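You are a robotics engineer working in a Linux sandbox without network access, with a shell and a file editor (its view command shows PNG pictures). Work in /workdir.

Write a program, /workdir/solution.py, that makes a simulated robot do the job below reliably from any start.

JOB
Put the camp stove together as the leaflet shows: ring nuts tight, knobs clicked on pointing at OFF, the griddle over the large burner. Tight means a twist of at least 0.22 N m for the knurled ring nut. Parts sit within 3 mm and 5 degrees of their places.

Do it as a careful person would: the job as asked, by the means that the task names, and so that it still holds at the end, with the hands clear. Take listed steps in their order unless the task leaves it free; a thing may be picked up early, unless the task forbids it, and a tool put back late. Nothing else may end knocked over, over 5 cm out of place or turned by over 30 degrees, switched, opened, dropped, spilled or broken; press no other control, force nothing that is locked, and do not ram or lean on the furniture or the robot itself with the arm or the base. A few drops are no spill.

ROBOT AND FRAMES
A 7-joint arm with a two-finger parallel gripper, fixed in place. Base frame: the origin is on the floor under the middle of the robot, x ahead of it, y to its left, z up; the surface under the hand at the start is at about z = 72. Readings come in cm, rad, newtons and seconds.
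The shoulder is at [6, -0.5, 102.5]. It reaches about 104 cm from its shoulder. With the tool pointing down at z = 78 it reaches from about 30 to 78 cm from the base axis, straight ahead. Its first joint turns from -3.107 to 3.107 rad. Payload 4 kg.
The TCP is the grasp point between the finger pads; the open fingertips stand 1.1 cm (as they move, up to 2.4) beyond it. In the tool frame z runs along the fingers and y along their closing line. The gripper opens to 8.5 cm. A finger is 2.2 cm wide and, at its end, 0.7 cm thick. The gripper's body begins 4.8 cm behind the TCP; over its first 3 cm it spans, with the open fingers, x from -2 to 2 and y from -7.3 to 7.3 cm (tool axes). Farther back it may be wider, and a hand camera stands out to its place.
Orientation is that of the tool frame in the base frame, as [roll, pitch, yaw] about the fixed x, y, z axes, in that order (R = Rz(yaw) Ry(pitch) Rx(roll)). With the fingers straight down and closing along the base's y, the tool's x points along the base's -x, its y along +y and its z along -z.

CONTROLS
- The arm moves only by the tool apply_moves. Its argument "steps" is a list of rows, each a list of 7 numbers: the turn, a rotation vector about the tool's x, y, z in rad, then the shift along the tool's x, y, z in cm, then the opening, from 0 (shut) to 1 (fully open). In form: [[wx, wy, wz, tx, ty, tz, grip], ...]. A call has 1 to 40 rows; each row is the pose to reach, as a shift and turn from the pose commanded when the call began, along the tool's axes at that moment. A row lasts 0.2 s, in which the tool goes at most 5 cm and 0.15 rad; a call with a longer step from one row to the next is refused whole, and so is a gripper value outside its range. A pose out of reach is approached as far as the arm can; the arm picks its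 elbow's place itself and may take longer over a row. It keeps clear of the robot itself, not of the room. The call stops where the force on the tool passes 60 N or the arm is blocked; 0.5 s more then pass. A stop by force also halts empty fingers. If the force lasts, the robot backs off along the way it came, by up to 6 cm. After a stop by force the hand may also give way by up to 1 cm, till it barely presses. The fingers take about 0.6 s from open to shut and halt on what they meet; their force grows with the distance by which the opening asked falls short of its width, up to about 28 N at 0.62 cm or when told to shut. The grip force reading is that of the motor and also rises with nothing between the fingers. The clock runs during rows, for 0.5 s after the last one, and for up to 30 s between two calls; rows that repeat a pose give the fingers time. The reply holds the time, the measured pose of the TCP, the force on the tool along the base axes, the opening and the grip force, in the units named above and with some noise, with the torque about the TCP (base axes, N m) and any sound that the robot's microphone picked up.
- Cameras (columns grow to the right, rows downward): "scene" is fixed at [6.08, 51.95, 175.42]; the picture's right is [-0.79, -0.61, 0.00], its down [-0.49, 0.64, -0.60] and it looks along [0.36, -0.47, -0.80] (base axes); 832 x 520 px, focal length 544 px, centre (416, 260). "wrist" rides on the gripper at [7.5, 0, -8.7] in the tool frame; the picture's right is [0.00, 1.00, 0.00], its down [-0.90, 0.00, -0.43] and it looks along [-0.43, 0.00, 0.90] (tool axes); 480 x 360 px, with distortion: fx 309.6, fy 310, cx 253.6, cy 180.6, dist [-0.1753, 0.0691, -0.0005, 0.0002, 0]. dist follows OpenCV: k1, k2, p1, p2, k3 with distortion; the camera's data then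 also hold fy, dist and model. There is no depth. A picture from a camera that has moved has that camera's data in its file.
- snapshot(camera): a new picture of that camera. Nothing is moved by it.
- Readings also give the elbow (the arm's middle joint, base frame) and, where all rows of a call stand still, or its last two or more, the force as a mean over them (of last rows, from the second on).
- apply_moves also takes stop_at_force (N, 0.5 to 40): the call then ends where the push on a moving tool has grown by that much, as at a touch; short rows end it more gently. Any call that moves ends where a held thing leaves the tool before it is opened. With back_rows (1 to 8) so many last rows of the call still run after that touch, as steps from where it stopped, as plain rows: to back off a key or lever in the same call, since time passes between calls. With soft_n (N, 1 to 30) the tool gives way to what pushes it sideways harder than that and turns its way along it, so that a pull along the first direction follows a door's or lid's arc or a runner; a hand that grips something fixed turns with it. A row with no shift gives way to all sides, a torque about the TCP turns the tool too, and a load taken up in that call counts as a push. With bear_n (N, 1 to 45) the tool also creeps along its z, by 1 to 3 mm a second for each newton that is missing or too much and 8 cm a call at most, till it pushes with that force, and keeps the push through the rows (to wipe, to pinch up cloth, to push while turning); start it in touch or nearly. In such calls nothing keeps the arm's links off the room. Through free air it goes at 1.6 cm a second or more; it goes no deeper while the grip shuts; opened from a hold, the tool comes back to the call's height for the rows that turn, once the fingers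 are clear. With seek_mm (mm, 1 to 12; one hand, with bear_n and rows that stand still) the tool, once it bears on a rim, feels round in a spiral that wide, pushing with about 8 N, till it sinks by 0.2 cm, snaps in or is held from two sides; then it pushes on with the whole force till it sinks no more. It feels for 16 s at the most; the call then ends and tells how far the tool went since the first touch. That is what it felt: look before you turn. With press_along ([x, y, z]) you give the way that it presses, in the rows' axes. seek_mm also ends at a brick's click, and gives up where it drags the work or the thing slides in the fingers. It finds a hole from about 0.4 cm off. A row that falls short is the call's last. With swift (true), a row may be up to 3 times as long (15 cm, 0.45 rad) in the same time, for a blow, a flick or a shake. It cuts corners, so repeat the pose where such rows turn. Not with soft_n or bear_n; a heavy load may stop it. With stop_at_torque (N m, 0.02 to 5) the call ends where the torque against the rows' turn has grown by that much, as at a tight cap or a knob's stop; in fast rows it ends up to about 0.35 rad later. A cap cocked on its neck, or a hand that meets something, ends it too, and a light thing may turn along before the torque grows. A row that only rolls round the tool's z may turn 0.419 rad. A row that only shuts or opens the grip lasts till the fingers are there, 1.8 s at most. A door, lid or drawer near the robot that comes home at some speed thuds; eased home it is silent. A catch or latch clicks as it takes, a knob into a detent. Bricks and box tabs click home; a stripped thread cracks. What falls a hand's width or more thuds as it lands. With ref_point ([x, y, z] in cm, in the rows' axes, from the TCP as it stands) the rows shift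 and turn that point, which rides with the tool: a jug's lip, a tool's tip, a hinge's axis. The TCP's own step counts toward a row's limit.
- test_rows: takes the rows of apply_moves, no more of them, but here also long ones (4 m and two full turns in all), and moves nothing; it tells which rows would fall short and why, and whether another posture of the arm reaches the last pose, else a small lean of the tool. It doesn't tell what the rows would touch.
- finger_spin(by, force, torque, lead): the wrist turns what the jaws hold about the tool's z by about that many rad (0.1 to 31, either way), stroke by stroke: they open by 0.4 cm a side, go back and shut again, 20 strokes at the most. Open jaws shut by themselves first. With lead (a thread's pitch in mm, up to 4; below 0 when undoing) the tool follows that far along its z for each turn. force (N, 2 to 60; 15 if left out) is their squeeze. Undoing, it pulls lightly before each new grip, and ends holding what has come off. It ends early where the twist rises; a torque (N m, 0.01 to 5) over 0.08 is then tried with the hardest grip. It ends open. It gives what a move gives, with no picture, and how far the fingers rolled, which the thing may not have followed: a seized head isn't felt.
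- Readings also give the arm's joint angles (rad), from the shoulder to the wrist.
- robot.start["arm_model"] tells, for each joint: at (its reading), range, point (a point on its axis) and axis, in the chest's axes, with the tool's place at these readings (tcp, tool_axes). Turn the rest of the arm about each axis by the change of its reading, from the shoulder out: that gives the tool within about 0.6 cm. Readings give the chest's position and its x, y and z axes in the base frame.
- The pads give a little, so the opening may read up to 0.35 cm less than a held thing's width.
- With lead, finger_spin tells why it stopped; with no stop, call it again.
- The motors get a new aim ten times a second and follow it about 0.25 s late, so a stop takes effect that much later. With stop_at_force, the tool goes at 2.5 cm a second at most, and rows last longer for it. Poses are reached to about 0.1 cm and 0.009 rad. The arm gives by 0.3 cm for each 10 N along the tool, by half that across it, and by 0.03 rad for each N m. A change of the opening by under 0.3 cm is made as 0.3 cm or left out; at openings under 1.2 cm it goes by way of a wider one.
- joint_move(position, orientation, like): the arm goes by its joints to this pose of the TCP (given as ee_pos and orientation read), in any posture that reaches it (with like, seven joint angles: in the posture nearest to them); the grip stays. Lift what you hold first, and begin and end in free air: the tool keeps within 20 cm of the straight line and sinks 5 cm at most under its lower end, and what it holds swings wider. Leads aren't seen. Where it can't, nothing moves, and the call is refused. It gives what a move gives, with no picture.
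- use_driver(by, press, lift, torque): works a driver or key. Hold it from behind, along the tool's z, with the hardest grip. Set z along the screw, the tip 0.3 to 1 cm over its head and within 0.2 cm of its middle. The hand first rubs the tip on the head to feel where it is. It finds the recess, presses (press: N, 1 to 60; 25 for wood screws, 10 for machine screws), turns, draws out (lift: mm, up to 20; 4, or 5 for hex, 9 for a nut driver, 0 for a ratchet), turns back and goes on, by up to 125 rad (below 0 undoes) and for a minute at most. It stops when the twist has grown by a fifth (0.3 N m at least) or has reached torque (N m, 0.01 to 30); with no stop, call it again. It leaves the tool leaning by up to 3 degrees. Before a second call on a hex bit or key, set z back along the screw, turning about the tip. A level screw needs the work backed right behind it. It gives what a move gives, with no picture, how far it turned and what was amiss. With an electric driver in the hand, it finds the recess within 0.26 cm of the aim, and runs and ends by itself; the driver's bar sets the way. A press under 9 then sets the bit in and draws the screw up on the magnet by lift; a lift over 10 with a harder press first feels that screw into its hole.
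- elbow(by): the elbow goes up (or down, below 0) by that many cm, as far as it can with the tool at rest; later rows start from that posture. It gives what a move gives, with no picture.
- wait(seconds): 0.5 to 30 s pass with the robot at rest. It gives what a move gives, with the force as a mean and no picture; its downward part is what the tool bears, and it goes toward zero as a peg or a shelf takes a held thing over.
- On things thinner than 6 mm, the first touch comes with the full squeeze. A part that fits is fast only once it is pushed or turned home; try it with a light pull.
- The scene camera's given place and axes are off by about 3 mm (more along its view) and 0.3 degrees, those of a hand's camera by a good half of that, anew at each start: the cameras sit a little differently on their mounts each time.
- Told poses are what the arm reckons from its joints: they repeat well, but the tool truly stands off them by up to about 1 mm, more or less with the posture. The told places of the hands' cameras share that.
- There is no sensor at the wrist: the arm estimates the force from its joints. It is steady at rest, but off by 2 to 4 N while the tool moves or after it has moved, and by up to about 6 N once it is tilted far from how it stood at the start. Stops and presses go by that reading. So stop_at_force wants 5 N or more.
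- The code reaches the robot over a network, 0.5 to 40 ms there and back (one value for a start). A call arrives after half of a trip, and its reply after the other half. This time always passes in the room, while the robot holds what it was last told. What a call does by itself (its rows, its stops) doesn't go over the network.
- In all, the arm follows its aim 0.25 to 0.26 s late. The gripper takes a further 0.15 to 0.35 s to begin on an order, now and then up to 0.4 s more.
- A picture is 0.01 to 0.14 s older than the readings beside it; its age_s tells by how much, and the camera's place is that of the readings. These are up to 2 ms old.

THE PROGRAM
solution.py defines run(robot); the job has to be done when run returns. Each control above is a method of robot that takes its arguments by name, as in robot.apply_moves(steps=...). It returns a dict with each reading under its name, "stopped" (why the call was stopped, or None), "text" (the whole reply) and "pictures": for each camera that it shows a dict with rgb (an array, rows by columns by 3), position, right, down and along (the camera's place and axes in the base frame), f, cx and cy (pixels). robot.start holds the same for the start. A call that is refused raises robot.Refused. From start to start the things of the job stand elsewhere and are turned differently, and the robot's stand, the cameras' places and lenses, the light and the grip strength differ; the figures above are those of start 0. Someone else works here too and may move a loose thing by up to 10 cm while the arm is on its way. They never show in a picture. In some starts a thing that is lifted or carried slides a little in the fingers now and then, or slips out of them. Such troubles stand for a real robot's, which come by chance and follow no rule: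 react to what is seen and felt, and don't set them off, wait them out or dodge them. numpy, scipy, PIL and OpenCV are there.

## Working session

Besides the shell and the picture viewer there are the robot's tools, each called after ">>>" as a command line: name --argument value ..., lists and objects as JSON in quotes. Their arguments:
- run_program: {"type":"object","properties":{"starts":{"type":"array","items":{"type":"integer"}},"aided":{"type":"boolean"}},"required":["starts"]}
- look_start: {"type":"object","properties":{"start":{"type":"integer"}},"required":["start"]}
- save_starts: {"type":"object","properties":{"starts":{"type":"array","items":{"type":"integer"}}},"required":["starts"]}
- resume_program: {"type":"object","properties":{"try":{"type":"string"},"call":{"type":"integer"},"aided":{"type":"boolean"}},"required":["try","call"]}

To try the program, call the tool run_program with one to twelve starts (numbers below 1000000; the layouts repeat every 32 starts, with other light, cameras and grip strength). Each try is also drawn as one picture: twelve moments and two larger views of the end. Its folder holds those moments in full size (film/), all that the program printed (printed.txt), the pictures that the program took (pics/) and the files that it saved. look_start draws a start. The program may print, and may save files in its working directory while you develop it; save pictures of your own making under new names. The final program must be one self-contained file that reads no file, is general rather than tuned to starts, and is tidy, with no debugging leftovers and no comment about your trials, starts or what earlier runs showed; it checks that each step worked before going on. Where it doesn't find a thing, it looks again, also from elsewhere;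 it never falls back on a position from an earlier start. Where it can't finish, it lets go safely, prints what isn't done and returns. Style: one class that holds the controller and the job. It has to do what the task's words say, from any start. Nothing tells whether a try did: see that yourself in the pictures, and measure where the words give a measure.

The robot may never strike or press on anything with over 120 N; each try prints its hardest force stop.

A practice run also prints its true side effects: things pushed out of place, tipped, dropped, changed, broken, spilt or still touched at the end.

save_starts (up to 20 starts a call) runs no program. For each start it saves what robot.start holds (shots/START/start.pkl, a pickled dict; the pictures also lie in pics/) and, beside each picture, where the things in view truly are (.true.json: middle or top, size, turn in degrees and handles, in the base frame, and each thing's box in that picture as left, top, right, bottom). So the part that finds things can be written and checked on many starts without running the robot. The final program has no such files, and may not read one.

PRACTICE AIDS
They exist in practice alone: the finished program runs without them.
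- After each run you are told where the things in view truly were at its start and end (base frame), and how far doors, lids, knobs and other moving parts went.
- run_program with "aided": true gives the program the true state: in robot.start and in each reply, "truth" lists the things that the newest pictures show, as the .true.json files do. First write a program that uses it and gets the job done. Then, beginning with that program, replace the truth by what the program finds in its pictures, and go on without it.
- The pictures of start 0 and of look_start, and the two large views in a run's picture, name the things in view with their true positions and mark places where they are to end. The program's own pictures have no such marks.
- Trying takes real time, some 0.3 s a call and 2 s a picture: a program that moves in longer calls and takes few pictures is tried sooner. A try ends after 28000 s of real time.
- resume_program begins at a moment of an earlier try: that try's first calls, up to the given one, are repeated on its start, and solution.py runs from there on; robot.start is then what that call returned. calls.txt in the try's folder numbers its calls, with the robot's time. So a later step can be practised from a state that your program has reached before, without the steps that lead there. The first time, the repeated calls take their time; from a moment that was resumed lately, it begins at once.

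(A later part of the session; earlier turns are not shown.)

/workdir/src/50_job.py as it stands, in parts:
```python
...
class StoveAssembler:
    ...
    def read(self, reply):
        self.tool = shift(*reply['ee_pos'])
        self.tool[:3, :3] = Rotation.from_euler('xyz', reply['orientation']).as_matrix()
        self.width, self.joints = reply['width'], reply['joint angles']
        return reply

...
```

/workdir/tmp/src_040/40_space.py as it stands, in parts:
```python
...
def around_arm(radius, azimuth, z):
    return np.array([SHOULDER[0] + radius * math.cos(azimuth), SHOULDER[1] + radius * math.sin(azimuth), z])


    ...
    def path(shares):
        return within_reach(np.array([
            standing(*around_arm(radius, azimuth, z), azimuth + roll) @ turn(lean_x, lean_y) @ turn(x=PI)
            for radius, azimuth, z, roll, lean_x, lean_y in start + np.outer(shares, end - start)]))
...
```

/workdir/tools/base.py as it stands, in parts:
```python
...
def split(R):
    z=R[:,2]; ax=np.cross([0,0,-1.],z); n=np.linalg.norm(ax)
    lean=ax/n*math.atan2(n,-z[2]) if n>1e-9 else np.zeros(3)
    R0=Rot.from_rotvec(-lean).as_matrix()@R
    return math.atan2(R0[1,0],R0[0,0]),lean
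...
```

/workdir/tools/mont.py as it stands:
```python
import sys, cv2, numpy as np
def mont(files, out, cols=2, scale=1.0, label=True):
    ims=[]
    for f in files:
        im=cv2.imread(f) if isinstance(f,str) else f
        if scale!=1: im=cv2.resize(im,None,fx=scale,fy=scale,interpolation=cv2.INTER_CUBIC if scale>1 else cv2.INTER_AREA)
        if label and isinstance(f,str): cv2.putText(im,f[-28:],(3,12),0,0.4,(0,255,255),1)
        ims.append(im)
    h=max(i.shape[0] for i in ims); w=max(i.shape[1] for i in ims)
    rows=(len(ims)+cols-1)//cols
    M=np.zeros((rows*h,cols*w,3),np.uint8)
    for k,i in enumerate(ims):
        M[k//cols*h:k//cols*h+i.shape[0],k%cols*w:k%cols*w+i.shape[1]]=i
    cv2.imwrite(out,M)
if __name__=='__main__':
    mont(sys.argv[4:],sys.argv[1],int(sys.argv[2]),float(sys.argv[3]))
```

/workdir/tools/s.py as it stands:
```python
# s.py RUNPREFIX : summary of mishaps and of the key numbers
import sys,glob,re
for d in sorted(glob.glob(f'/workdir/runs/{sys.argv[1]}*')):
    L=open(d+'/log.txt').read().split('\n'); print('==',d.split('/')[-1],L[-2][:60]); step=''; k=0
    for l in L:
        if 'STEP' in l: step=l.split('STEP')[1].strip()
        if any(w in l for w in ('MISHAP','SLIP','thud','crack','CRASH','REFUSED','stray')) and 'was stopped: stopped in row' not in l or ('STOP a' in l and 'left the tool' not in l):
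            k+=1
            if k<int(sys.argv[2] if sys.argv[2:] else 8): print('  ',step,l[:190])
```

```bash
cd /workdir; ls runs/042_start178; python3 tools/s.py 042 12; for s in 178 173; do sed -n '/STEP 5/,/STEP 10/p' runs/042_start$s/log.txt | grep -E "STEP|follow|press|seat|picked|hold" | cut -c1-190; done
```

```text
calls.txt
film
film.png
log.txt
meta.pkl
pics
printed.txt
solution.py
== 042_start169 [ 425 1053.5] END fitted 18 cpu 74
== 042_start170 [ 462 1135.0] END fitted 18 cpu 96
   8 large burner top [ 206  681.2] MISHAP in pick/confirm : the large burner top is not where it was | ['m0.15 s1.00 [0.06 0.   0.  ] [0. 0. 0.]', 'm0.12 s1.00 [ 0.05 -0.05  0.  ] [0. 0. 0.]']
   11 pan support [ 280  797.3] SLIP pan support tool [32.57, 61.46, 82.37] since grip 1.6 moved [0.08 0.08 2.04]
   11 pan support [ 289  814.5]   stray hunt pan support m0.52 t0 [29.51 61.32 72.76] 
   11 pan support [ 297  842.7]   stray hunt pan support m0.47 t1 [29.51 61.43 72.92] 
== 042_start171 [ 546 1346.8] END fitted 18 cpu 151
   0 drip bowl [  54  106.6] SLIP drip bowl tool [60.6, 29.06, 80.99] since grip 4.9 moved [-10.81  13.07   6.19]
   0 drip bowl [  61  119.6] OUT OF REACH find/find_stray/look_at [59.88, 27.05, 92.48] [0.77, 0.822, 0.326, 1.073, 0.08, 1.283, -2.545]
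   0 drip bowl [  64  126.7]   stray hunt drip bowl m0.89 t0 [67.84 23.75 72.7 ] 
   0 drip bowl [  72  156.3]   stray hunt drip bowl m0.90 t0 [67.83 23.75 72.7 ] 
   0 drip bowl [  76  172.6] MISHAP in pick/confirm : the drip bowl is not where it was | ['m0.06 s0.72 [-0.05  0.    0.  ] [0. 0. 0.]', 'm0.06 s0.72 [ 0.08 -0.09  0.  ] [0. 0. 0.]']
   0 drip bowl [  91  202.6] MISHAP in put_on/check_hold : the drip bowl has slipped out | []
   0 drip bowl [  96  214.0] OUT OF REACH find/find_stray/look_at [38.96, 44.7, 92.36] [1.107, 0.688, 0.328, 1.292, -0.227, 1.197, -1.328]
   0 drip bowl [  99  223.0] OUT OF REACH find/find_stray/look_at [33.96, 41.96, 92.27] [0.572, 0.592, -0.265, 1.566, -0.298, 1.007, 2.562]
   0 drip bowl [ 102  225.7]   stray hunt drip bowl m0.91 t0 [36.35 45.28 77.7 ] 
   0 drip bowl [ 106  243.5] OUT OF REACH find/find_stray/look_at [37.3, 44.56, 87.03] [1.131, 0.723, 0.312, 1.41, -0.244, 1.045, -1.388]
   0 drip bowl [ 109  253.2] OUT OF REACH find/find_stray/look_at [37.58, 42.44, 86.6] [0.569, 0.71, -0.216, 1.546, -0.33, 0.908, 2.616]
== 042_start172 [ 471 1113.8] END fitted 18 cpu 98
   12 knob [ 284  796.2] MISHAP in pick/confirm : the knob is not where it was | ['m0.14 s1.00 [0.   0.05 0.  ] [ 0.  0. -0.]', 'm0.15 s1.00 [0.02 0.15 0.  ] [ 0.  0. -0.]']
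== 042_start173 [ 428 1044.7] END fitted 18 cpu 75
== 042_start174 [ 431 1068.2] END fitted 18 cpu 76
== 042_start175 [ 437 1102.2] END fitted 18 cpu 115
== 042_start176 [ 526 1204.9] END fitted 18 cpu 92
   13 knob [ 310  832.3] SLIP knob tool [13.3, 53.36, 79.57] since grip 3.2 moved [ 8.85 -2.35  4.57]
   13 knob [ 317  849.8] OUT OF REACH find/find_stray/look_at [15.25, 47.99, 92.31] [1.131, 0.541, 0.0, 1.63, -0.466, 1.031, 2.723]
   13 knob [ 320  852.1]   stray hunt knob m0.59 t4 [ 7.06 53.71 73.23] 
   13 knob [ 326  879.8] OUT OF REACH find/find_stray/look_at [9.6, 52.0, 82.15] [1.114, 0.773, -0.25, 1.611, -0.321, 0.787, 2.646]
   13 knob [ 329  883.3]   stray hunt knob m0.70 t0 [ 7.04 53.73 73.02] 
   16 short wind shield [ 460 1086.8] MISHAP in put_on/lower : the short wind shield does not go home | []
== 042_start177 [ 487 1206.7] END fitted 18 cpu 112
   7 small flame ring [ 203  691.4] SLIP small flame ring tool [50.59, 24.78, 80.71] since grip 3.0 moved [-4.47  4.55  5.69]
   7 small flame ring [ 210  707.6] OUT OF REACH find/find_stray/look_at [47.4, 20.02, 92.29] [-0.073, 0.52, -0.38, 1.719, -0.26, 0.934, 2.564]
   7 small flame ring [ 213  709.9]   stray hunt small flame ring m0.85 t0 [52.97 22.69 72.75] 
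   7 small flame ring [ 217  728.0] OUT OF REACH find/find_stray/look_at [53.43, 21.59, 82.11] [0.651, 0.756, 0.382, 1.557, -0.34, 0.892, -1.299]
   7 small flame ring [ 220  738.5] OUT OF REACH find/find_stray/look_at [52.61, 19.67, 81.68] [-0.03, 0.766, -0.3, 1.665, -0.284, 0.747, 2.637]
   7 small flame ring [ 223  742.2]   stray hunt small flame ring m0.81 t0 [52.98 22.69 72.75] 
   10 pan support [ 294  846.9] SLIP pan support tool [31.35, 44.37, 87.44] since grip 12.7 moved [  4.94 -19.13   7.16]
   10 pan support [ 299  856.0] OUT OF REACH find/find_stray/look_at [32.09, 41.81, 92.39] [1.185, 0.55, 0.278, 1.538, -0.164, 1.08, -1.344]
   10 pan support [ 302  864.6] OUT OF REACH find/find_stray/look_at [27.31, 38.68, 92.28] [0.447, 0.508, -0.496, 1.773, -0.209, 0.904, 2.531]
   10 pan support [ 305  866.8]   stray hunt pan support m0.51 t0 [27.15 44.4  77.78] 
   10 pan support [ 309  885.1] OUT OF REACH find/find_stray/look_at [28.2, 43.88, 87.12] [1.257, 0.613, 0.253, 1.614, -0.187, 0.939, -1.408]
== 042_start178 [ 450 1076.6] END fitted 18 cpu 81
   3 ring nut [ 113  370.9] MISHAP in pick/confirm : the ring nut is not where it was | ['m0.07 s1.00 [-0.02 -0.1   0.  ] [0. 0. 0.]', 'm0.06 s1.00 [0.04 0.02 0.  ] [0. 0. 0.]']
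== 042_start179 [ 538 1327.8] END fitted 18 cpu 138
   1 drip bowl [  67  130.8] MISHAP in pick/confirm : the drip bowl is not where it was | ['m0.07 s0.76 [-0.04  0.08  0.  ] [0. 0. 0.]', 'm0.04 s0.79 [0.04 0.07 0.  ] [0. 0. 0.]']
   1 drip bowl [  81  162.7] MISHAP in pick/plan : there is no way to take the drip bowl | []
   1 drip bowl [  82  165.9] MISHAP in pick/plan : there is no way to take the drip bowl | []
   9 small burner top [ 255  775.0] SLIP small burner top tool [55.67, -14.78, 83.29] since grip 4.0 moved [ 5.91 11.21  8.46]
   9 small burner top [ 264  791.3]   stray hunt small burner top m0.73 t176 [ 56.28 -12.61  72.65] 
   9 small burner top [ 268  810.8] OUT OF REACH find/find_stray/look_at [55.99, -13.72, 81.95] [-0.058, 0.752, 0.36, 1.566, -0.321, 0.883, -1.309]
   9 small burner top [ 271  821.6] OUT OF REACH find/find_stray/look_at [54.04, -14.73, 81.56] [-0.73, 0.764, -0.297, 1.677, -0.291, 0.74, 2.648]
   9 small burner top [ 274  825.4]   stray hunt small burner top m0.75 t180 [ 56.3  -12.64  72.59] 
   9 small burner top [ 290  865.7] OUT OF REACH find/find_stray/look_at/unwind [54.16, -16.51, 103.3] [-0.845, 1.114, -0.983, 0.62, -3.056, -2.049, 1.95]
   9 small burner top [ 297  895.1] OUT OF REACH find/find_stray/look_at [50.63, -14.73, 92.29] [-0.873, 0.552, -0.447, 1.681, -0.204, 0.941, 2.506]
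   9 small burner top [ 300  897.4]   stray hunt small burner top m0.66 t0 [ 56.86 -14.63  72.65] 
== 042_start180 [ 435 1176.4] END fitted 18 cpu 81
[ 168  635.6] STEP 5 small burner cup
[ 177  645.4]   picked w 3.81 [0.74, 0.74] vs plan [ 0.1  -0.17 -0.01] [-0.1  0.  -0.1] free [-0.05 -0.03 -0.05] [-0.4  0.4 -0. ]
[ 179  649.4]   hold  m0.78 | m0.78  w 3.81 
[ 179  649.4]   follow r50 az42 roll-0.48 lean[0. 0.] m0.64 s0.46 [-0.21 -0.15 -0.  ] [ 0.  0. -0.] | m0.78 s1.00 [-0.03  0.01  0.  ] [ 0.  0. -0.]
[ 181  651.1]   hold  m0.76 | m0.75  w 3.81 
[ 183  655.1]   press 6.0 gap 0.04 xy [ 0.01 -0.09] stopped [-0.9, -1.1, 0.4]
[ 186  658.0]   seat True m0.80 s1.00 [-0.03  0.02 -0.01] [-0.3 -0.1 -0. ] 
[ 186  658.0] STEP 6 large flame ring
[ 195  668.8]   picked w 5.15 [0.72, 0.81] vs plan [-0.07 -0.08 -0.09] [ 0.1  0.3 -0.2] free [-0.02  0.01 -0.03] [0.7 1.4 0. ]
[ 197  675.3]   hold  m0.75 | m0.76  w 5.15 
[ 197  675.3]   follow r50 az58 roll-0.22 lean[-0. -0.] m0.72 s0.33 [-0.09  0.12 -0.  ] [0.  0.  0.2] | m0.81 s0.96 [-0.07 -0.05  0.  ] [ 0.  0. -0.]
[ 199  677.1]   hold  m0.71 | m0.71  w 5.15 
[ 201  680.9]   press 6.0 gap 0.04 xy [0.05 0.11] stopped [-0.2, -1.0, 0.5]
[ 204  683.7]   seat True m0.85 s1.00 [ 0.    0.05 -0.01] [-0.1  0.5  0. ] 
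[ 204  683.7] STEP 7 small flame ring
[ 213  694.3]   picked w 3.75 [0.74, 0.82] vs plan [ 0.16 -0.11  0.  ] [0.  0.1 1.1] free [-0.05 -0.01 -0.04] [-0.5  1.9 -0. ]
[ 215  698.0]   hold  m0.85 | m0.86  w 3.75 
[ 215  698.0]   follow r50 az42 roll0.04 lean[-0. -0.] m0.60 s0.53 [0.   0.07 0.  ] [ 0.   0.  -0.3] | m0.76 s1.00 [-0.07  0.03  0.  ] [ 0.  0. -0.]
[ 217  699.6]   hold  m0.80 | m0.58  w 3.75 
[ 219  703.4]   press 6.0 gap 0.03 xy [ 0.01 -0.03] stopped [-0.4, -2.0, 1.2]
[ 222  706.2]   seat True m0.79 s1.00 [-0.11 -0.05  0.03] [-0.1  0.3  0. ] 
[ 222  706.2] STEP 8 large burner top
[ 234  720.7]   picked w 5.33 [0.58, 0.79] vs plan [ 0.14 -0.02 -0.1 ] [ 0.1  0.  -0.1] free [ 0.   -0.03 -0.01] [ 1.6 -0.1  0. ]
[ 236  725.7]   hold  m0.87 | m0.87  w 5.33 
[ 236  725.7]   follow r50 az57 roll0.04 lean[0. 0.] m0.61 s0.44 [ 0.04 -0.19 -0.  ] [ 0.  0. -0.] | m0.80 s1.00 [-0.06 -0.01  0.  ] [ 0.  0. -0.]
[ 238  727.4]   hold  m0.67 | m0.64  w 5.33 
[ 240  731.3]   press 6.0 gap 0.01 xy [0.04 0.02] stopped [-0.3, -2.7, 1.4]
[ 243  734.1]   seat True m0.75 s1.00 [-0.04  0.05 -0.06] [-0.1 -0.2 -0. ] 
[ 243  734.1] STEP 9 small burner top
[ 252  745.2]   picked w 3.91 [0.49, 0.73] vs plan [-0.08 -0.16 -0.  ] [ 0.  -0.  -1.1] free [-0.09  0.02 -0.07] [ 0.3 -1.7 -0. ]
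[ 254  749.8]   hold  m0.85 | m0.87  w 3.91 
[ 254  749.8]   follow r50 az42 roll-0.19 lean[-0.  0.] m0.61 s0.56 [-0.12 -0.18 -0.01] [ 0.   0.  -0.1] | m0.85 s1.00 [-0.   -0.13  0.  ] [ 0.  0. -0.]
[ 256  751.5]   hold  m0.72 | m0.55  w 3.91 
[ 258  755.1]   press 6.0 gap 0.03 xy [0.07 0.05] stopped [0.7, -1.0, 0.2]
[ 261  757.9]   seat True m0.66 s1.00 [-0.04  0.04 -0.01] [ 0.1 -0.  -0. ] 
[ 261  757.9] STEP 10 pan support
[ 152  604.4] STEP 5 small burner cup
[ 161  614.4]   picked w 3.8 [0.72, 0.72] vs plan [ 0.08  0.05 -0.  ] [0.1 0.3 0.2] free [-0.02 -0.   -0.01] [-0.2  0.2  0. ]
[ 163  618.4]   hold  m0.79 | m0.79  w 3.8 
[ 163  618.4]   follow r39 az-10 roll-0.09 lean[-0.  8.] m0.56 s0.53 [-0.03 -0.14 -0.01] [ 0.   0.  -0.1] | m0.82 s1.00 [0.02 0.02 0.  ] [ 0.  0. -0.]
[ 165  620.1]   hold  m0.80 | m0.79  w 3.8 
[ 167  624.3]   press 6.0 gap 0.05 xy [0.01 0.  ] stopped [-1.3, 0.5, 2.9]
[ 170  627.1]   seat True m0.87 s1.00 [0.01 0.05 0.02] [-0.2  0.6 -0. ] 
[ 170  627.1] STEP 6 large flame ring
[ 179  638.7]   picked w 5.2 [0.74, 0.77] vs plan [ 0.01  0.1  -0.05] [ 0.2 -0.1 -0.1] free [-0.01  0.01 -0.02] [ 1.5  0.7 -0. ]
[ 181  645.4]   hold  m0.79 | m0.79  w 5.2 
[ 181  645.4]   follow r38 az11 roll-0.19 lean[-0. -0.] m0.70 s0.34 [-0.05  0.09 -0.  ] [0.  0.  0.2] | m0.80 s1.00 [-0.   -0.06  0.  ] [ 0.  0. -0.]
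[ 183  647.1]   hold  m0.70 | m0.71  w 5.2 
[ 185  650.6]   press 6.0 gap 0.05 xy [0.06 0.  ] stopped [-0.3, -1.2, 2.2]
[ 188  653.3]   seat True m0.85 s1.00 [ 0.09 -0.12  0.01] [1.1 0.7 0. ] 
[ 188  653.3] STEP 7 small flame ring
[ 197  664.0]   picked w 3.75 [0.73, 0.72] vs plan [0.08 0.05 0.03] [0.4 0.  0.1] free [ 0.03 -0.02  0.04] [ 0.2 -0.1  0. ]
[ 199  668.5]   hold  m0.88 | m0.87  w 3.75 
[ 199  668.5]   follow r39 az-10 roll-0.09 lean[-0. -0.] m0.67 s0.55 [-0.05 -0.19 -0.01] [0. 0. 0.] | m0.74 s1.00 [-0.01  0.02  0.  ] [ 0.  0. -0.]
[ 201  670.2]   hold  m0.77 | m0.78  w 3.75 
[ 203  674.0]   press 6.0 gap -0.03 xy [ 0.04 -0.  ] stopped [-0.6, -1.8, 1.1]
[ 206  676.8]   seat True m0.85 s1.00 [ 0.09 -0.07  0.01] [0.7 0.9 0. ] 
[ 206  676.8] STEP 8 large burner top
[ 215  687.5]   picked w 5.33 [0.63, 0.68] vs plan [-0.01  0.05 -0.14] [-0.3 -0.1 -0. ] free [-0.03 -0.03 -0.04] [ 0.3 -0.6 -0. ]
[ 217  691.5]   hold  m0.81 | m0.83  w 5.33 
[ 217  691.5]   follow r38 az11 roll-0.19 lean[ 0. -0.] m0.72 s0.35 [-0.06  0.07 -0.  ] [0.  0.  0.2] | m0.80 s1.00 [-0.05  0.14  0.  ] [ 0.  0. -0.]
[ 219  693.2]   hold  m0.68 | m0.68  w 5.33 
[ 221  697.2]   press 6.0 gap -0.01 xy [0.08 0.03] stopped [-0.9, -0.4, 1.1]
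[ 224  700.0]   seat True m0.62 s1.00 [-0.01  0.04  0.07] [-0.4  0.9  0. ] 
[ 224  700.0] STEP 9 small burner top
[ 233  710.8]   picked w 3.95 [0.53, 0.56] vs plan [-0.   -0.08 -0.05] [ 0.1 -0.2 -0. ] free [ 0.01 -0.02  0.03] [ 0.8 -0.2  0. ]
[ 235  715.1]   hold SLID m0.88 | m0.91 [ 0.01  0.24 -0.24] [-1.5  0.6  0. ] w 3.95 
[ 235  715.1]   follow r39 az-9 roll-0.64 lean[-0. -0.] m0.61 s0.52 [-0.04 -0.15 -0.  ] [ 0.  0. -0.] | m0.89 s1.00 [0.02 0.1  0.  ] [ 0.  0. -0.]
[ 237  716.8]   hold  m0.79 | m0.76  w 3.95 
[ 239  720.8]   press 6.0 gap -0.22 xy [-0.04 -0.02] no stop [-0.7, -1.7, 6.5]
[ 243  724.7]   seat True m0.75 s1.00 [ 0.06 -0.13 -0.07] [0. 0. 0.] 
[ 243  724.7] STEP 10 pan support
```

```bash
cd /workdir && sed -n '/STEP 0 /,/STEP 2 /p' runs/042_start179/log.txt | cut -c1-200; grep -A1 "survey cpu" runs/042_start179/log.txt | cut -c1-600; echo; sed -n '/STEP 15 /,/STEP 17 /p' runs/042_start176/log.txt | cut -c1-200
```

```text
[  43   70.7] STEP 0 drip bowl
[  43   70.7]   plan r69 az-19 roll1.51 lean[-22.  -0.] room 1.71 cpu 1.4
[  45   94.6]   confirm m0.75 s1.00 [0.02 0.01 0.  ] [0. 0. 0.] 
[  45   94.6]   plan r69 az-19 roll1.51 lean[-22.   0.] room 1.72 cpu 1.3
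[  47   98.2]   confirm m0.74 s0.85 [-0.01  0.    0.  ] [0. 0. 0.] 
[  52  103.9]   picked w 0.36 [0.68, 0.71] vs plan [ 0.03  0.02 -0.01] [-0.2  0.5  1.1] free [ 0.04 -0.05 -0.06] [-0.3 -0.  -0.1]
[  54  111.7]   hold  m0.80 | m0.55  w 0.36 
[  54  111.7]   follow r51 az19 roll0.57 lean[-22.  -0.] m0.64 s0.55 [ 0.07 -0.06 -0.01] [ 0.   0.  -0.3] | m0.95 s1.00 [-0.    0.01  0.  ] [0. 0. 0.]
[  56  113.3]   hold SLID m0.48 | m0.64 [-0.06  0.04 -0.14] [0.7 1.7 0. ] w 0.36 
[  58  114.5]   hold  m0.60 | m0.60  w 0.36 
[  60  119.9]   press 6.0 gap -0.01 xy [ 0.01 -0.02] stopped [-0.9, 1.2, 3.2]
[  63  123.2]   seat True m0.62 s0.89 [0.05 0.04 0.01] [-0.2 -0.1  0. ] 
[  63  123.2] STEP 1 drip bowl
[  63  123.2]   plan r82 az13 roll0.11 lean[-21. -18.] room 1.21 cpu 1.2
[  65  127.2]   confirm m0.67 s0.95 [0.04 0.04 0.  ] [0. 0. 0.] 
[  65  127.2]   plan r82 az13 roll0.11 lean[-21. -18.] room 1.25 cpu 1.2
[  67  130.8] MISHAP in pick/confirm : the drip bowl is not where it was | ['m0.07 s0.76 [-0.04  0.08  0.  ] [0. 0. 0.]', 'm0.04 s0.79 [0.04 0.07 0.  ] [0. 0. 0.]']
[  67  130.8]    last None F [-0.3, 1.1, 4.4] T [0.02, 0.19, -0.11] w 1.28 miss [ 0.04  0.01 -0.01] [-0.1  0.1 -0.3] q [0.466, 1.34, 0.468, 0.51, -0.082, 1.009, -0.052]
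[  78  148.1] OUT OF REACH find/sweep [50.83, -49.73, 110.99] [-0.588, 0.574, 0.522, 1.012, -0.365, 1.176, 0.204]
[  78  148.1]   elbow [-0.508, 0.6, 0.703, 1.016, -0.496, 1.208, 0.272] [-0.588, 0.574, 0.522, 1.012, -0.365, 1.176, 0.204] [0.03 0.02 0.  ]
[  79  148.1]   plan r82 az2 roll0.53 lean[  9. -30.] room 0.61 cpu 1.3
[  81  162.7]   confirm m0.94 s0.93 [0.08 0.01 0.  ] [0. 0. 0.] 
[  81  162.7] MISHAP in pick/plan : there is no way to take the drip bowl | []
[  81  162.7]    last None F [-0.5, 0.7, 4.6] T [-0.35, 0.0, -0.18] w 1.28 miss [-0.03  0.04  0.08] [-0.3  0.  -0.1] q [-0.206, 1.211, -0.087, 0.628, -0.447, 1.054, 0.932]
[  82  165.9] MISHAP in pick/plan : there is no way to take the drip bowl | []
[  82  165.9]    last None F [-1.8, 0.0, 3.4] T [-0.06, -0.02, -0.14] w 1.28 miss [-0.04  0.02  0.05] [-0.3  0.  -0. ] q [-0.236, 1.138, -0.093, 0.682, -0.443, 1.082, 0.942]
[  84  169.2]   confirm m0.75 s0.81 [-0.    0.05  0.  ] [0. 0. 0.] 
[  84  169.2]   plan r82 az2 roll0.53 lean[  9. -30.] room 0.63 cpu 1.6
[  86  172.8]   confirm m0.92 s0.93 [-0.01 -0.01  0.  ] [0. 0. 0.] 
[  86  172.8]   plan r82 az2 roll0.53 lean[  9. -30.] room 0.63 cpu 1.5
[  88  176.3]   confirm m0.92 s0.77 [ 0.01 -0.06  0.  ] [0. 0. 0.] 
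[  93  182.1]   picked w 0.24 [0.44, 0.81] vs plan [-0.27 -0.    0.02] [ 0.3 -0.   0. ] free [0. 0. 0.] [ 0. -0.  0.]
[  95  193.0] OUT OF REACH put_on [56.85, 7.4, 87.99] [0.606, 0.696, 0.164, 1.644, 0.654, 0.962, -2.62]
[  95  193.0]   elbow [1.197, 1.124, 1.386, 1.67, -0.607, 0.951, -1.557] [0.606, 0.696, 0.164, 1.644, 0.654, 0.962, -2.62] [0.03 0.03 0.03]
[  96  193.0]   hold  m0.77 | m0.78  w 0.2 
[  96  193.0]   follow r51 az8 roll-1.86 lean[ 19. -30.] m0.68 s0.42 [-0.01  0.01 -0.  ] [0. 0. 0.] | m0.00 s0.00 [0. 0. 0.] [0. 0. 0.]
[  98  194.7]   hold  m0.86 | m0.85  w 0.2 
[ 100  199.9]   press 6.0 gap 0.04 xy [-0.05 -0.07] stopped [-1.7, 1.6, 4.0]
[ 103  202.5]   seat True m0.87 s0.87 [-0.05  0.05  0.01] [ 0.1 -0.  -0. ] 
[ 103  202.5] STEP 2 ring nut
[  43   70.7] survey cpu 25 stove [59.1 10.  77. ] -89.3 mount [ 0.27 -0.12 -0.2 ] [ 0.  0. -0.] rack [76.02  2.93] -91 leaflet [ 84.63 -26.7 ] -93
[  43   70.7]     15 [('small burner top', 49.7, -26.0), ('knob', 45.0, 36.3), ('large flame ring', 48.1, -17.4), ('ring nut', 66.7, -8.9), ('knob', 62.1, -34.7), ('large burner top', 50.2, 58.2), ('drip bowl', 75.4, -24.5), ('small burner cup', 60.2, -17.9), ('griddle', 57.9, 34.7), ('ring nut', 45.1, -4.1), ('pan support', 73.5, 53.7), ('drip bowl', 88.0, 13.7), ('pan support', 84.8, 33.7), ('small flame ring', 65.9, -23.9), ('large burner cup', 43.6, 11.8)]

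[ 371  951.3] STEP 15 short wind shield
[ 373  959.8] OUT OF REACH find_shield/look_at [50.66, 36.83, 99.42] [0.92, 0.726, 0.415, 1.0, -0.182, 1.475, -1.693]
[ 373  959.8]   elbow [1.187, 0.897, 1.189, 1.019, -0.724, 1.632, -1.379] [0.92, 0.726, 0.415, 1.0, -0.182, 1.475, -1.693] [ 0.02  0.03 -0.01]
[ 376  969.1] OUT OF REACH find_shield/look_at [44.95, 35.1, 98.94] [0.412, 0.55, -0.143, 1.386, -0.349, 1.22, 2.534]
[ 376  969.1]   elbow [0.075, 0.667, -0.766, 1.368, 0.054, 1.178, 2.222] [0.412, 0.55, -0.143, 1.386, -0.349, 1.22, 2.534] [-0.03 -0.01  0.04]
[ 379  970.9]   gap 0.78
[ 379  970.9]   gap 0.36
[ 379  970.9] find_rack [0.54 0.51 0.5  0.27]
[ 383  983.9] OUT OF REACH find_shield/measure_shield/look_at [38.26, 43.91, 92.93] [1.422, 0.597, 0.51, 1.543, 0.017, 0.902, -2.327]
[ 383  983.9]   elbow [1.758, 0.824, 1.204, 1.559, -0.599, 1.03, -1.833] [1.422, 0.597, 0.51, 1.543, 0.017, 0.902, -2.327] [0.04 0.   0.  ]
[ 384  983.9]   shield r54 az54 roll-2.24 lean[18. -6.] m0.64 s1.00 [-0.02  0.11 -0.02] [-0.1  0.  -0. ] [-0.02  0.01 -0.02] [ 0.  0. -0.] 
[ 384  983.9]   plan r59 az52 roll-1.87 lean[-0.  0.] room 1.19 cpu 0.1
[ 386  985.9]   confirm m0.55 s1.00 [ 0.   -0.02 -0.01] [ 0.   0.  -0.1] 
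[ 386  985.9]   plan r59 az52 roll-1.87 lean[-0. -0.] room 1.21 cpu 0.1
[ 388  987.9]   confirm m0.59 s1.00 [-0.   -0.11 -0.  ] [ 0.   0.  -0.1] 
[ 392  994.2]   picked w 0.24 [0.55, 0.59] vs plan [0. 0. 0.] [0. 0. 0.] free [0. 0. 0.] [0. 0. 0.]
[ 394 1001.5]   hold    w 0.24 
[ 394 1001.5]   follow r41 az24 roll0.35 lean[-0. -0.] m0.60 s0.59 [0.02 0.17 0.  ] [0.  0.  0.1]
[ 396 1002.8]   hold    w 0.24 
[ 398 1007.5]   press 12.0 gap -0.03 xy [-0.05  0.03] stopped [-1.7, -0.9, 3.3]
[ 404 1017.2]   shield r44 az21 roll-0.66 lean[0. 0.] m0.82 s0.79 [ 0.04 -0.23  0.03] [-1.7 -0.  -0. ] [ 0.04 -0.18  0.03] [ 0.  0. -0.] 
[ 404 1017.2]   seat True m0.82 s0.79 [ 0.04 -0.23  0.03] [-1.7 -0.  -0. ] 
[ 404 1017.2] STEP 16 short wind shield
[ 406 1024.7] OUT OF REACH find_shield/measure_shield/look_at [47.08, 33.65, 93.29] [0.393, 0.609, -0.401, 1.449, 0.166, 1.051, 2.231]
[ 406 1024.7]   elbow [0.234, 0.679, -0.702, 1.44, 0.386, 1.093, 2.059] [0.393, 0.609, -0.401, 1.449, 0.166, 1.051, 2.231] [ 0.   -0.04  0.03]
[ 409 1034.5] OUT OF REACH find_shield/measure_shield/look_at [48.35, 31.95, 93.28] [0.993, 0.599, 0.487, 1.466, -0.206, 1.068, -2.279]
[ 409 1034.5]   elbow [1.208, 0.693, 0.892, 1.475, -0.487, 1.143, -2.056] [0.993, 0.599, 0.487, 1.466, -0.206, 1.068, -2.279] [0.08 0.   0.03]
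[ 410 1034.5]   shield r53 az37 roll-2.43 lean[ 7. -1.] m0.81 s0.77 [0.01 0.05 0.  ] [ 0.   0.  -0.3] [0.11 0.05 0.  ] [ 0.   0.  -0.3] 
[ 410 1034.5]   plan r57 az38 roll-1.62 lean[-0.  0.] room 1.15 cpu 0.0
[ 412 1037.0]   confirm m0.63 s0.86 [-0.   -0.1  -0.01] [ 0.   0.  -0.8] 
[ 412 1037.0]   plan r57 az38 roll-1.63 lean[-0. -0.] room 1.23 cpu 0.0
[ 414 1039.2]   confirm m0.67 s0.84 [-0.    0.01 -0.01] [0.  0.  0.1] 
[ 418 1045.5]   picked w 0.24 [0.63, 0.67] vs plan [0. 0. 0.] [0. 0. 0.] free [0. 0. 0.] [0. 0. 0.]
[ 420 1051.2]   hold    w 0.24 
[ 420 1051.2]   follow r41 az64 roll-0.34 lean[-0.  0.] m0.70 s0.55 [-0.08  0.27  0.01] [0. 0. 0.]
[ 422 1052.5]   hold    w 0.24 
[ 424 1055.2]   press 12.0 gap 1.43 xy [-0.03  0.02] stopped [-1.6, -1.3, 3.0]
[ 427 1056.9]   hold    w 0.24 
[ 429 1059.7]   press 12.0 gap 1.45 xy [-0.04  0.  ] stopped [-1.6, -2.3, 4.0]
[ 432 1061.3]   hold    w 0.24 
[ 434 1064.0]   press 12.0 gap 1.53 xy [ 0.02 -0.04] stopped [-0.9, -1.3, 4.1]
[ 437 1065.6]   hold    w 0.24 
[ 439 1068.4]   press 12.0 gap 1.39 xy [-0.02  0.03] stopped [0.2, 0.0, 3.3]
[ 442 1070.0]   hold    w 0.24 
[ 444 1072.7]   press 12.0 gap 1.41 xy [-0.04 -0.02] stopped [-0.7, -1.9, 2.0]
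[ 447 1074.4]   hold    w 0.24 
[ 449 1077.1]   press 12.0 gap 1.41 xy [-0.04 -0.02] stopped [0.1, -0.7, 2.9]
[ 452 1078.7]   hold    w 0.24 
[ 454 1081.3]   press 12.0 gap 1.67 xy [ 0.02 -0.02] stopped [-1.3, -2.3, 3.8]
[ 457 1083.0]   hold    w 0.24 
[ 459 1085.9]   press 12.0 gap 1.40 xy [0.11 0.12] stopped [2.3, 1.4, 2.2]
[ 460 1086.8] MISHAP in put_on/lower : the short wind shield does not go home | []
[ 460 1086.8]    last None F [1.9, -0.6, 0.5] T [0.41, -0.05, -0.03] w 0.24 miss [-0.18  0.04 -0.01] [-0.1 -0.3 -0.1] q [0.955, 0.428, -0.229, 1.866, 0.131, 0.86, -0.466]
[ 464 1097.9]   press 6.0 gap 1.44 xy [-0.   -0.05] stopped [0.9, -0.8, 1.6]
[ 470 1112.0] OUT OF REACH find_shield/look_at [44.77, 35.22, 98.93] [0.367, 0.553, -0.232, 1.389, -0.293, 1.203, 2.494]
[ 470 1112.0]   elbow [0.017, 0.71, -0.916, 1.372, 0.176, 1.18, 2.129] [0.367, 0.553, -0.232, 1.389, -0.293, 1.203, 2.494] [ 0.02 -0.04 -0.02]
[ 473 1113.8] find_rack [0.43 0.38 0.42 0.25]
[ 477 1126.4] OUT OF REACH find_shield/measure_shield/look_at [47.64, 32.32, 93.11] [1.037, 0.546, 0.422, 1.569, -0.051, 0.925, -2.227]
[ 477 1126.4]   elbow [1.417, 0.754, 1.152, 1.585, -0.621, 1.07, -1.758] [1.037, 0.546, 0.422, 1.569, -0.051, 0.925, -2.227] [ 0.02 -0.01  0.04]
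[ 478 1126.4]   shield r53 az38 roll-2.23 lean[13. -3.] m0.67 s1.00 [ 0.02 -0.26  0.03] [-1.6 -0.   0.3] [ 0.42 -0.51  0.03] [0.  0.  0.3] 
[ 478 1126.4]   plan r56 az38 roll-1.63 lean[-0.  0.] room 1.72 cpu 0.1
[ 480 1128.5]   confirm m0.63 s1.00 [-0.   -0.08  0.01] [0.  0.  0.5] 
[ 480 1128.5]   plan r56 az38 roll-1.62 lean[-0.  0.] room 1.79 cpu 0.1
[ 482 1130.8]   confirm m0.63 s1.00 [ 0.    0.02 -0.02] [0.  0.  0.1] 
[ 486 1136.9]   picked w 0.24 [0.63, 0.63] vs plan [0. 0. 0.] [0. 0. 0.] free [0. 0. 0.] [0. 0. 0.]
[ 488 1142.6]   hold    w 0.24 
[ 488 1142.6]   follow r41 az64 roll-0.34 lean[0. 0.] m0.68 s0.56 [-0.05  0.24  0.01] [0. 0. 0.]
[ 490 1144.0]   hold    w 0.24 
[ 492 1148.4]   press 12.0 gap 0.03 xy [-0.01  0.03] no stop [-2.3, -1.5, 12.3]
[ 499 1159.8] OUT OF REACH put_on/sits_at/measure_shield/look_at [20.48, 37.99, 97.23] [1.073, 0.316, -0.173, 1.735, 0.063, 1.096, 1.587]
[ 499 1159.8]   elbow [0.618, 0.424, -0.824, 1.723, 0.342, 1.143, 1.311] [1.073, 0.316, -0.173, 1.735, 0.063, 1.096, 1.587] [-0.02  0.08 -0.01]
[ 500 1159.8]   shield r41 az69 roll1.65 lean[0. 0.] m0.76 s0.77 [-0.03 -0.27 -0.01] [-1.1  0.   0.1] [-0.03  0.43 -0.01] [0.  0.  0.1] 
[ 500 1159.8]   seat True m0.76 s0.77 [-0.03 -0.27 -0.01] [-1.1  0.   0.1] 
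[ 500 1159.8] STEP 17 long wind shield
```

```bash
cd /workdir && cat tools/v.py; python3 tools/v.py 3 1.3 042_start176:394,396,420,422,427,490; grep -n "SLOT_DEPTH =" src/*.py; grep -n -A12 "def shield_kind" src/20_outlines.py
```

```text
# v.py cols scale run:n ...   shows pictures with the model drawn in
exec(open('/workdir/tools/h.py').read())
ims=[]
for a in sys.argv[3:]:
    run,ns=a.split(':')
    for n in ns.split(','):
        n=max(k for k in metas(run) if k<=int(n)); v=load(run,int(n)); j=v.job; items=[]
        if os.environ.get('O','1')=='1':
            items=[placed(p.pose,p.kind.outline) for p in j.loose_parts()+j.shields]
            if j.held is not None: items.append(placed(v.tool@j.held.pose,j.held.kind.outline))
        ims.append(label(show(v,items,float(sys.argv[2])),f"{run[4:]} {n} {v.m['where']}"))
mont(ims,'/workdir/tmp/a.png',int(sys.argv[1]),1)
src/20_outlines.py:147:SLOT_DEPTH = 1.8
112:def shield_kind(size, length):
113-    return SimpleNamespace(name=f'{size} wind shield', family='shield', radius=length / 2, height=10.0,
114-                           symmetry=2, outline=shield_outline(length))
115-
116-
117-BOWL = kind_of('drip bowl', 'silver', (1.2, 1.0), [(2.2, 0), (4.4, 1.4), (4.13, 1.4), (1.16, 0.28)],
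118-               [(4.4, 1.4), (4.13, 1.4), (1.16, 0.28)])
119-NUT = kind_of('ring nut', 'brass', (1.05, 0.9), [(1.27, 0), (1.7, 0), (1.7, 1.1), (1.27, 1.1)],
120-              [(1.7, 1.1), (1.27, 1.1), (1.7, 0.0, NEAR)])
121-CUPS = cup_kind('large', 2.6), cup_kind('small', 1.9)
122-RINGS = ring_kind('large', 2.6), ring_kind('small', 1.9)
123-TOPS = top_kind('large', 2.7), top_kind('small', 2.0)
124-SUPPORT = kind_of('pan support', 'dark', (4.4, 0.8), [(5.2, 0), (5.2, 1.55), (4.47, 1.55), (4.47, 0)],
```

View /workdir/tmp/a.png

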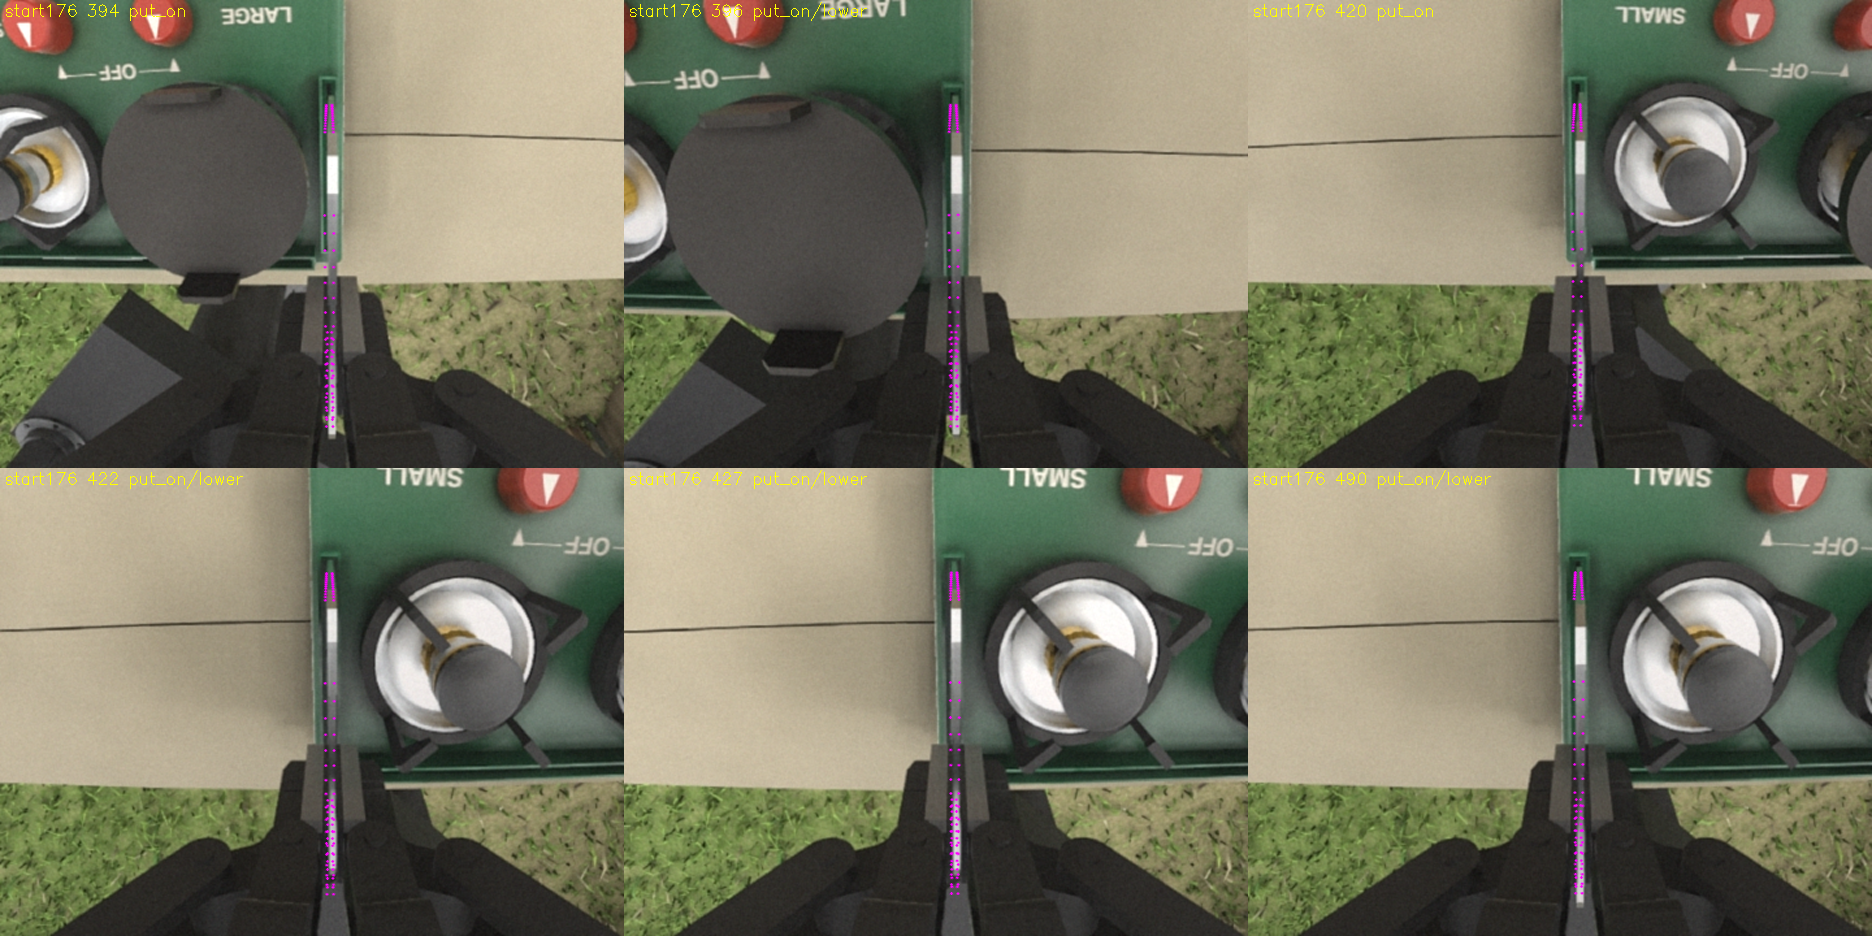

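```bash
cd /workdir && cat > tools/t40.py <<'EOF'
exec(open('/workdir/tools/h.py').read())
import re
for d in sorted(glob.glob('/workdir/runs/0[234]*')):
    if not os.path.exists(d+'/log.txt'): continue
    L=open(d+'/log.txt').read().split('\n'); last=None
    for i,l in enumerate(L):
        if 'STEP' in l: step=l.split('STEP')[1].strip(); first=None
        m=re.search(r'plan r(\d+) az(-?\d+)',l)
        if m: last=tuple(map(int,m.groups()))
        if 'is not where it was' in l and 'MISHAP' in l:
            nxt=next((re.search(r'plan r(\d+) az(-?\d+).*room (\S+)',x) for x in L[i:i+40] if 'plan r' in x),None)
            if nxt and last:
                a=around_arm(last[0],math.radians(last[1]),0); b=around_arm(int(nxt[1]),math.radians(int(nxt[2])),0)
                print(d.split('/')[-1],step,last,'->',nxt.groups(),'%.0f'%np.linalg.norm(a-b))
EOF
python3 tools/t40.py; ls tools | tr '\n' ' '; grep -l "no way\|plan(" tools/t*.py
```

```text
020_start123 5 small burner cup (36, -29) -> ('28', '-35', '1.96') 9
022_start129 2 ring nut (48, 9) -> ('44', '18', '1.52') 8
022_start132 0 drip bowl (75, 18) -> ('66', '4', '3.10') 19
023_start140 7 small flame ring (54, -16) -> ('55', '-24', '5.00') 8
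023_start142 0 drip bowl (53, -9) -> ('59', '-30', '1.54') 21
024_start2 17 long wind shield (58, 20) -> ('47', '-2', '5.00') 23
025_start12 8 large burner top (53, -16) -> ('43', '-19', '2.14') 10
025_start15 12 knob (61, 49) -> ('64', '46', '4.36') 4
026_start10 7 small flame ring (56, 20) -> ('52', '13', '5.00') 8
026_start14 6 large flame ring (47, -46) -> ('48', '-36', '5.00') 8
026_start6 0 drip bowl (71, -42) -> ('63', '-26', '3.39') 20
027_start1 2 ring nut (48, 9) -> ('44', '18', '2.42') 8
028_start17 2 ring nut (50, 33) -> ('32', '40', '1.65') 19
028_start20 1 drip bowl (59, -32) -> ('58', '-30', '5.00') 2
029_start155 2 ring nut (48, -24) -> ('26', '-22', '1.54') 22
033_start156 13 knob (50, -7) -> ('50', '-7', '1.77') 0
033_start2035 3 ring nut (39, -6) -> ('44', '-15', '1.78') 8
036_start156 0 knob (59, 11) -> ('53', '-88', '5.00') 85
037_start157 2 ring nut (48, 31) -> ('41', '31', '2.14') 7
037_start160 10 pan support (69, 29) -> ('63', '38', '5.00') 12
037_start167 1 drip bowl (62, 21) -> ('71', '17', '3.63') 10
042_start170 8 large burner top (45, 91) -> ('43', '83', '1.95') 6
042_start171 0 drip bowl (63, 24) -> ('78', '52', '1.08') 37
042_start172 12 knob (46, -35) -> ('66', '52', '4.95') 78
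042_start178 3 ring nut (41, 18) -> ('43', '11', '1.50') 6
042_start179 1 drip bowl (82, 13) -> ('82', '2', '0.61') 16
base.py build.py c1.py cal1.py data.py dbg.py ed.py ex1.py ex2.py ex3.py ex4.py ex5.py ex6.py geo.py h.py handbox.py k1.py lay.py map.py meas1.py meas2.py meas3.py mont.py q.py q2.py r1.py r2.py r3.py s.py t1.py t10.py t11.py t12.py t13.py t14.py t15.py t16.py t17.py t18.py t19.py t2.py t20.py t21.py t22.py t23.py t24.py t25.py t26.py t27.py t28.py t29.py t3.py t30.py t31.py t32.py t33.py t34.py t35.py t4.py t40.py t5.py t6.py t7.py t8.py t9.py u.py v.py x_data.py x_drop.py x_e2e.py x_face.py x_flip.py x_knob.py x_knob2.py x_knob3.py x_knob4.py x_probe.py x_shield.py x_shield2.py x_sup.py z.py tools/t10.py
tools/t9.py
```

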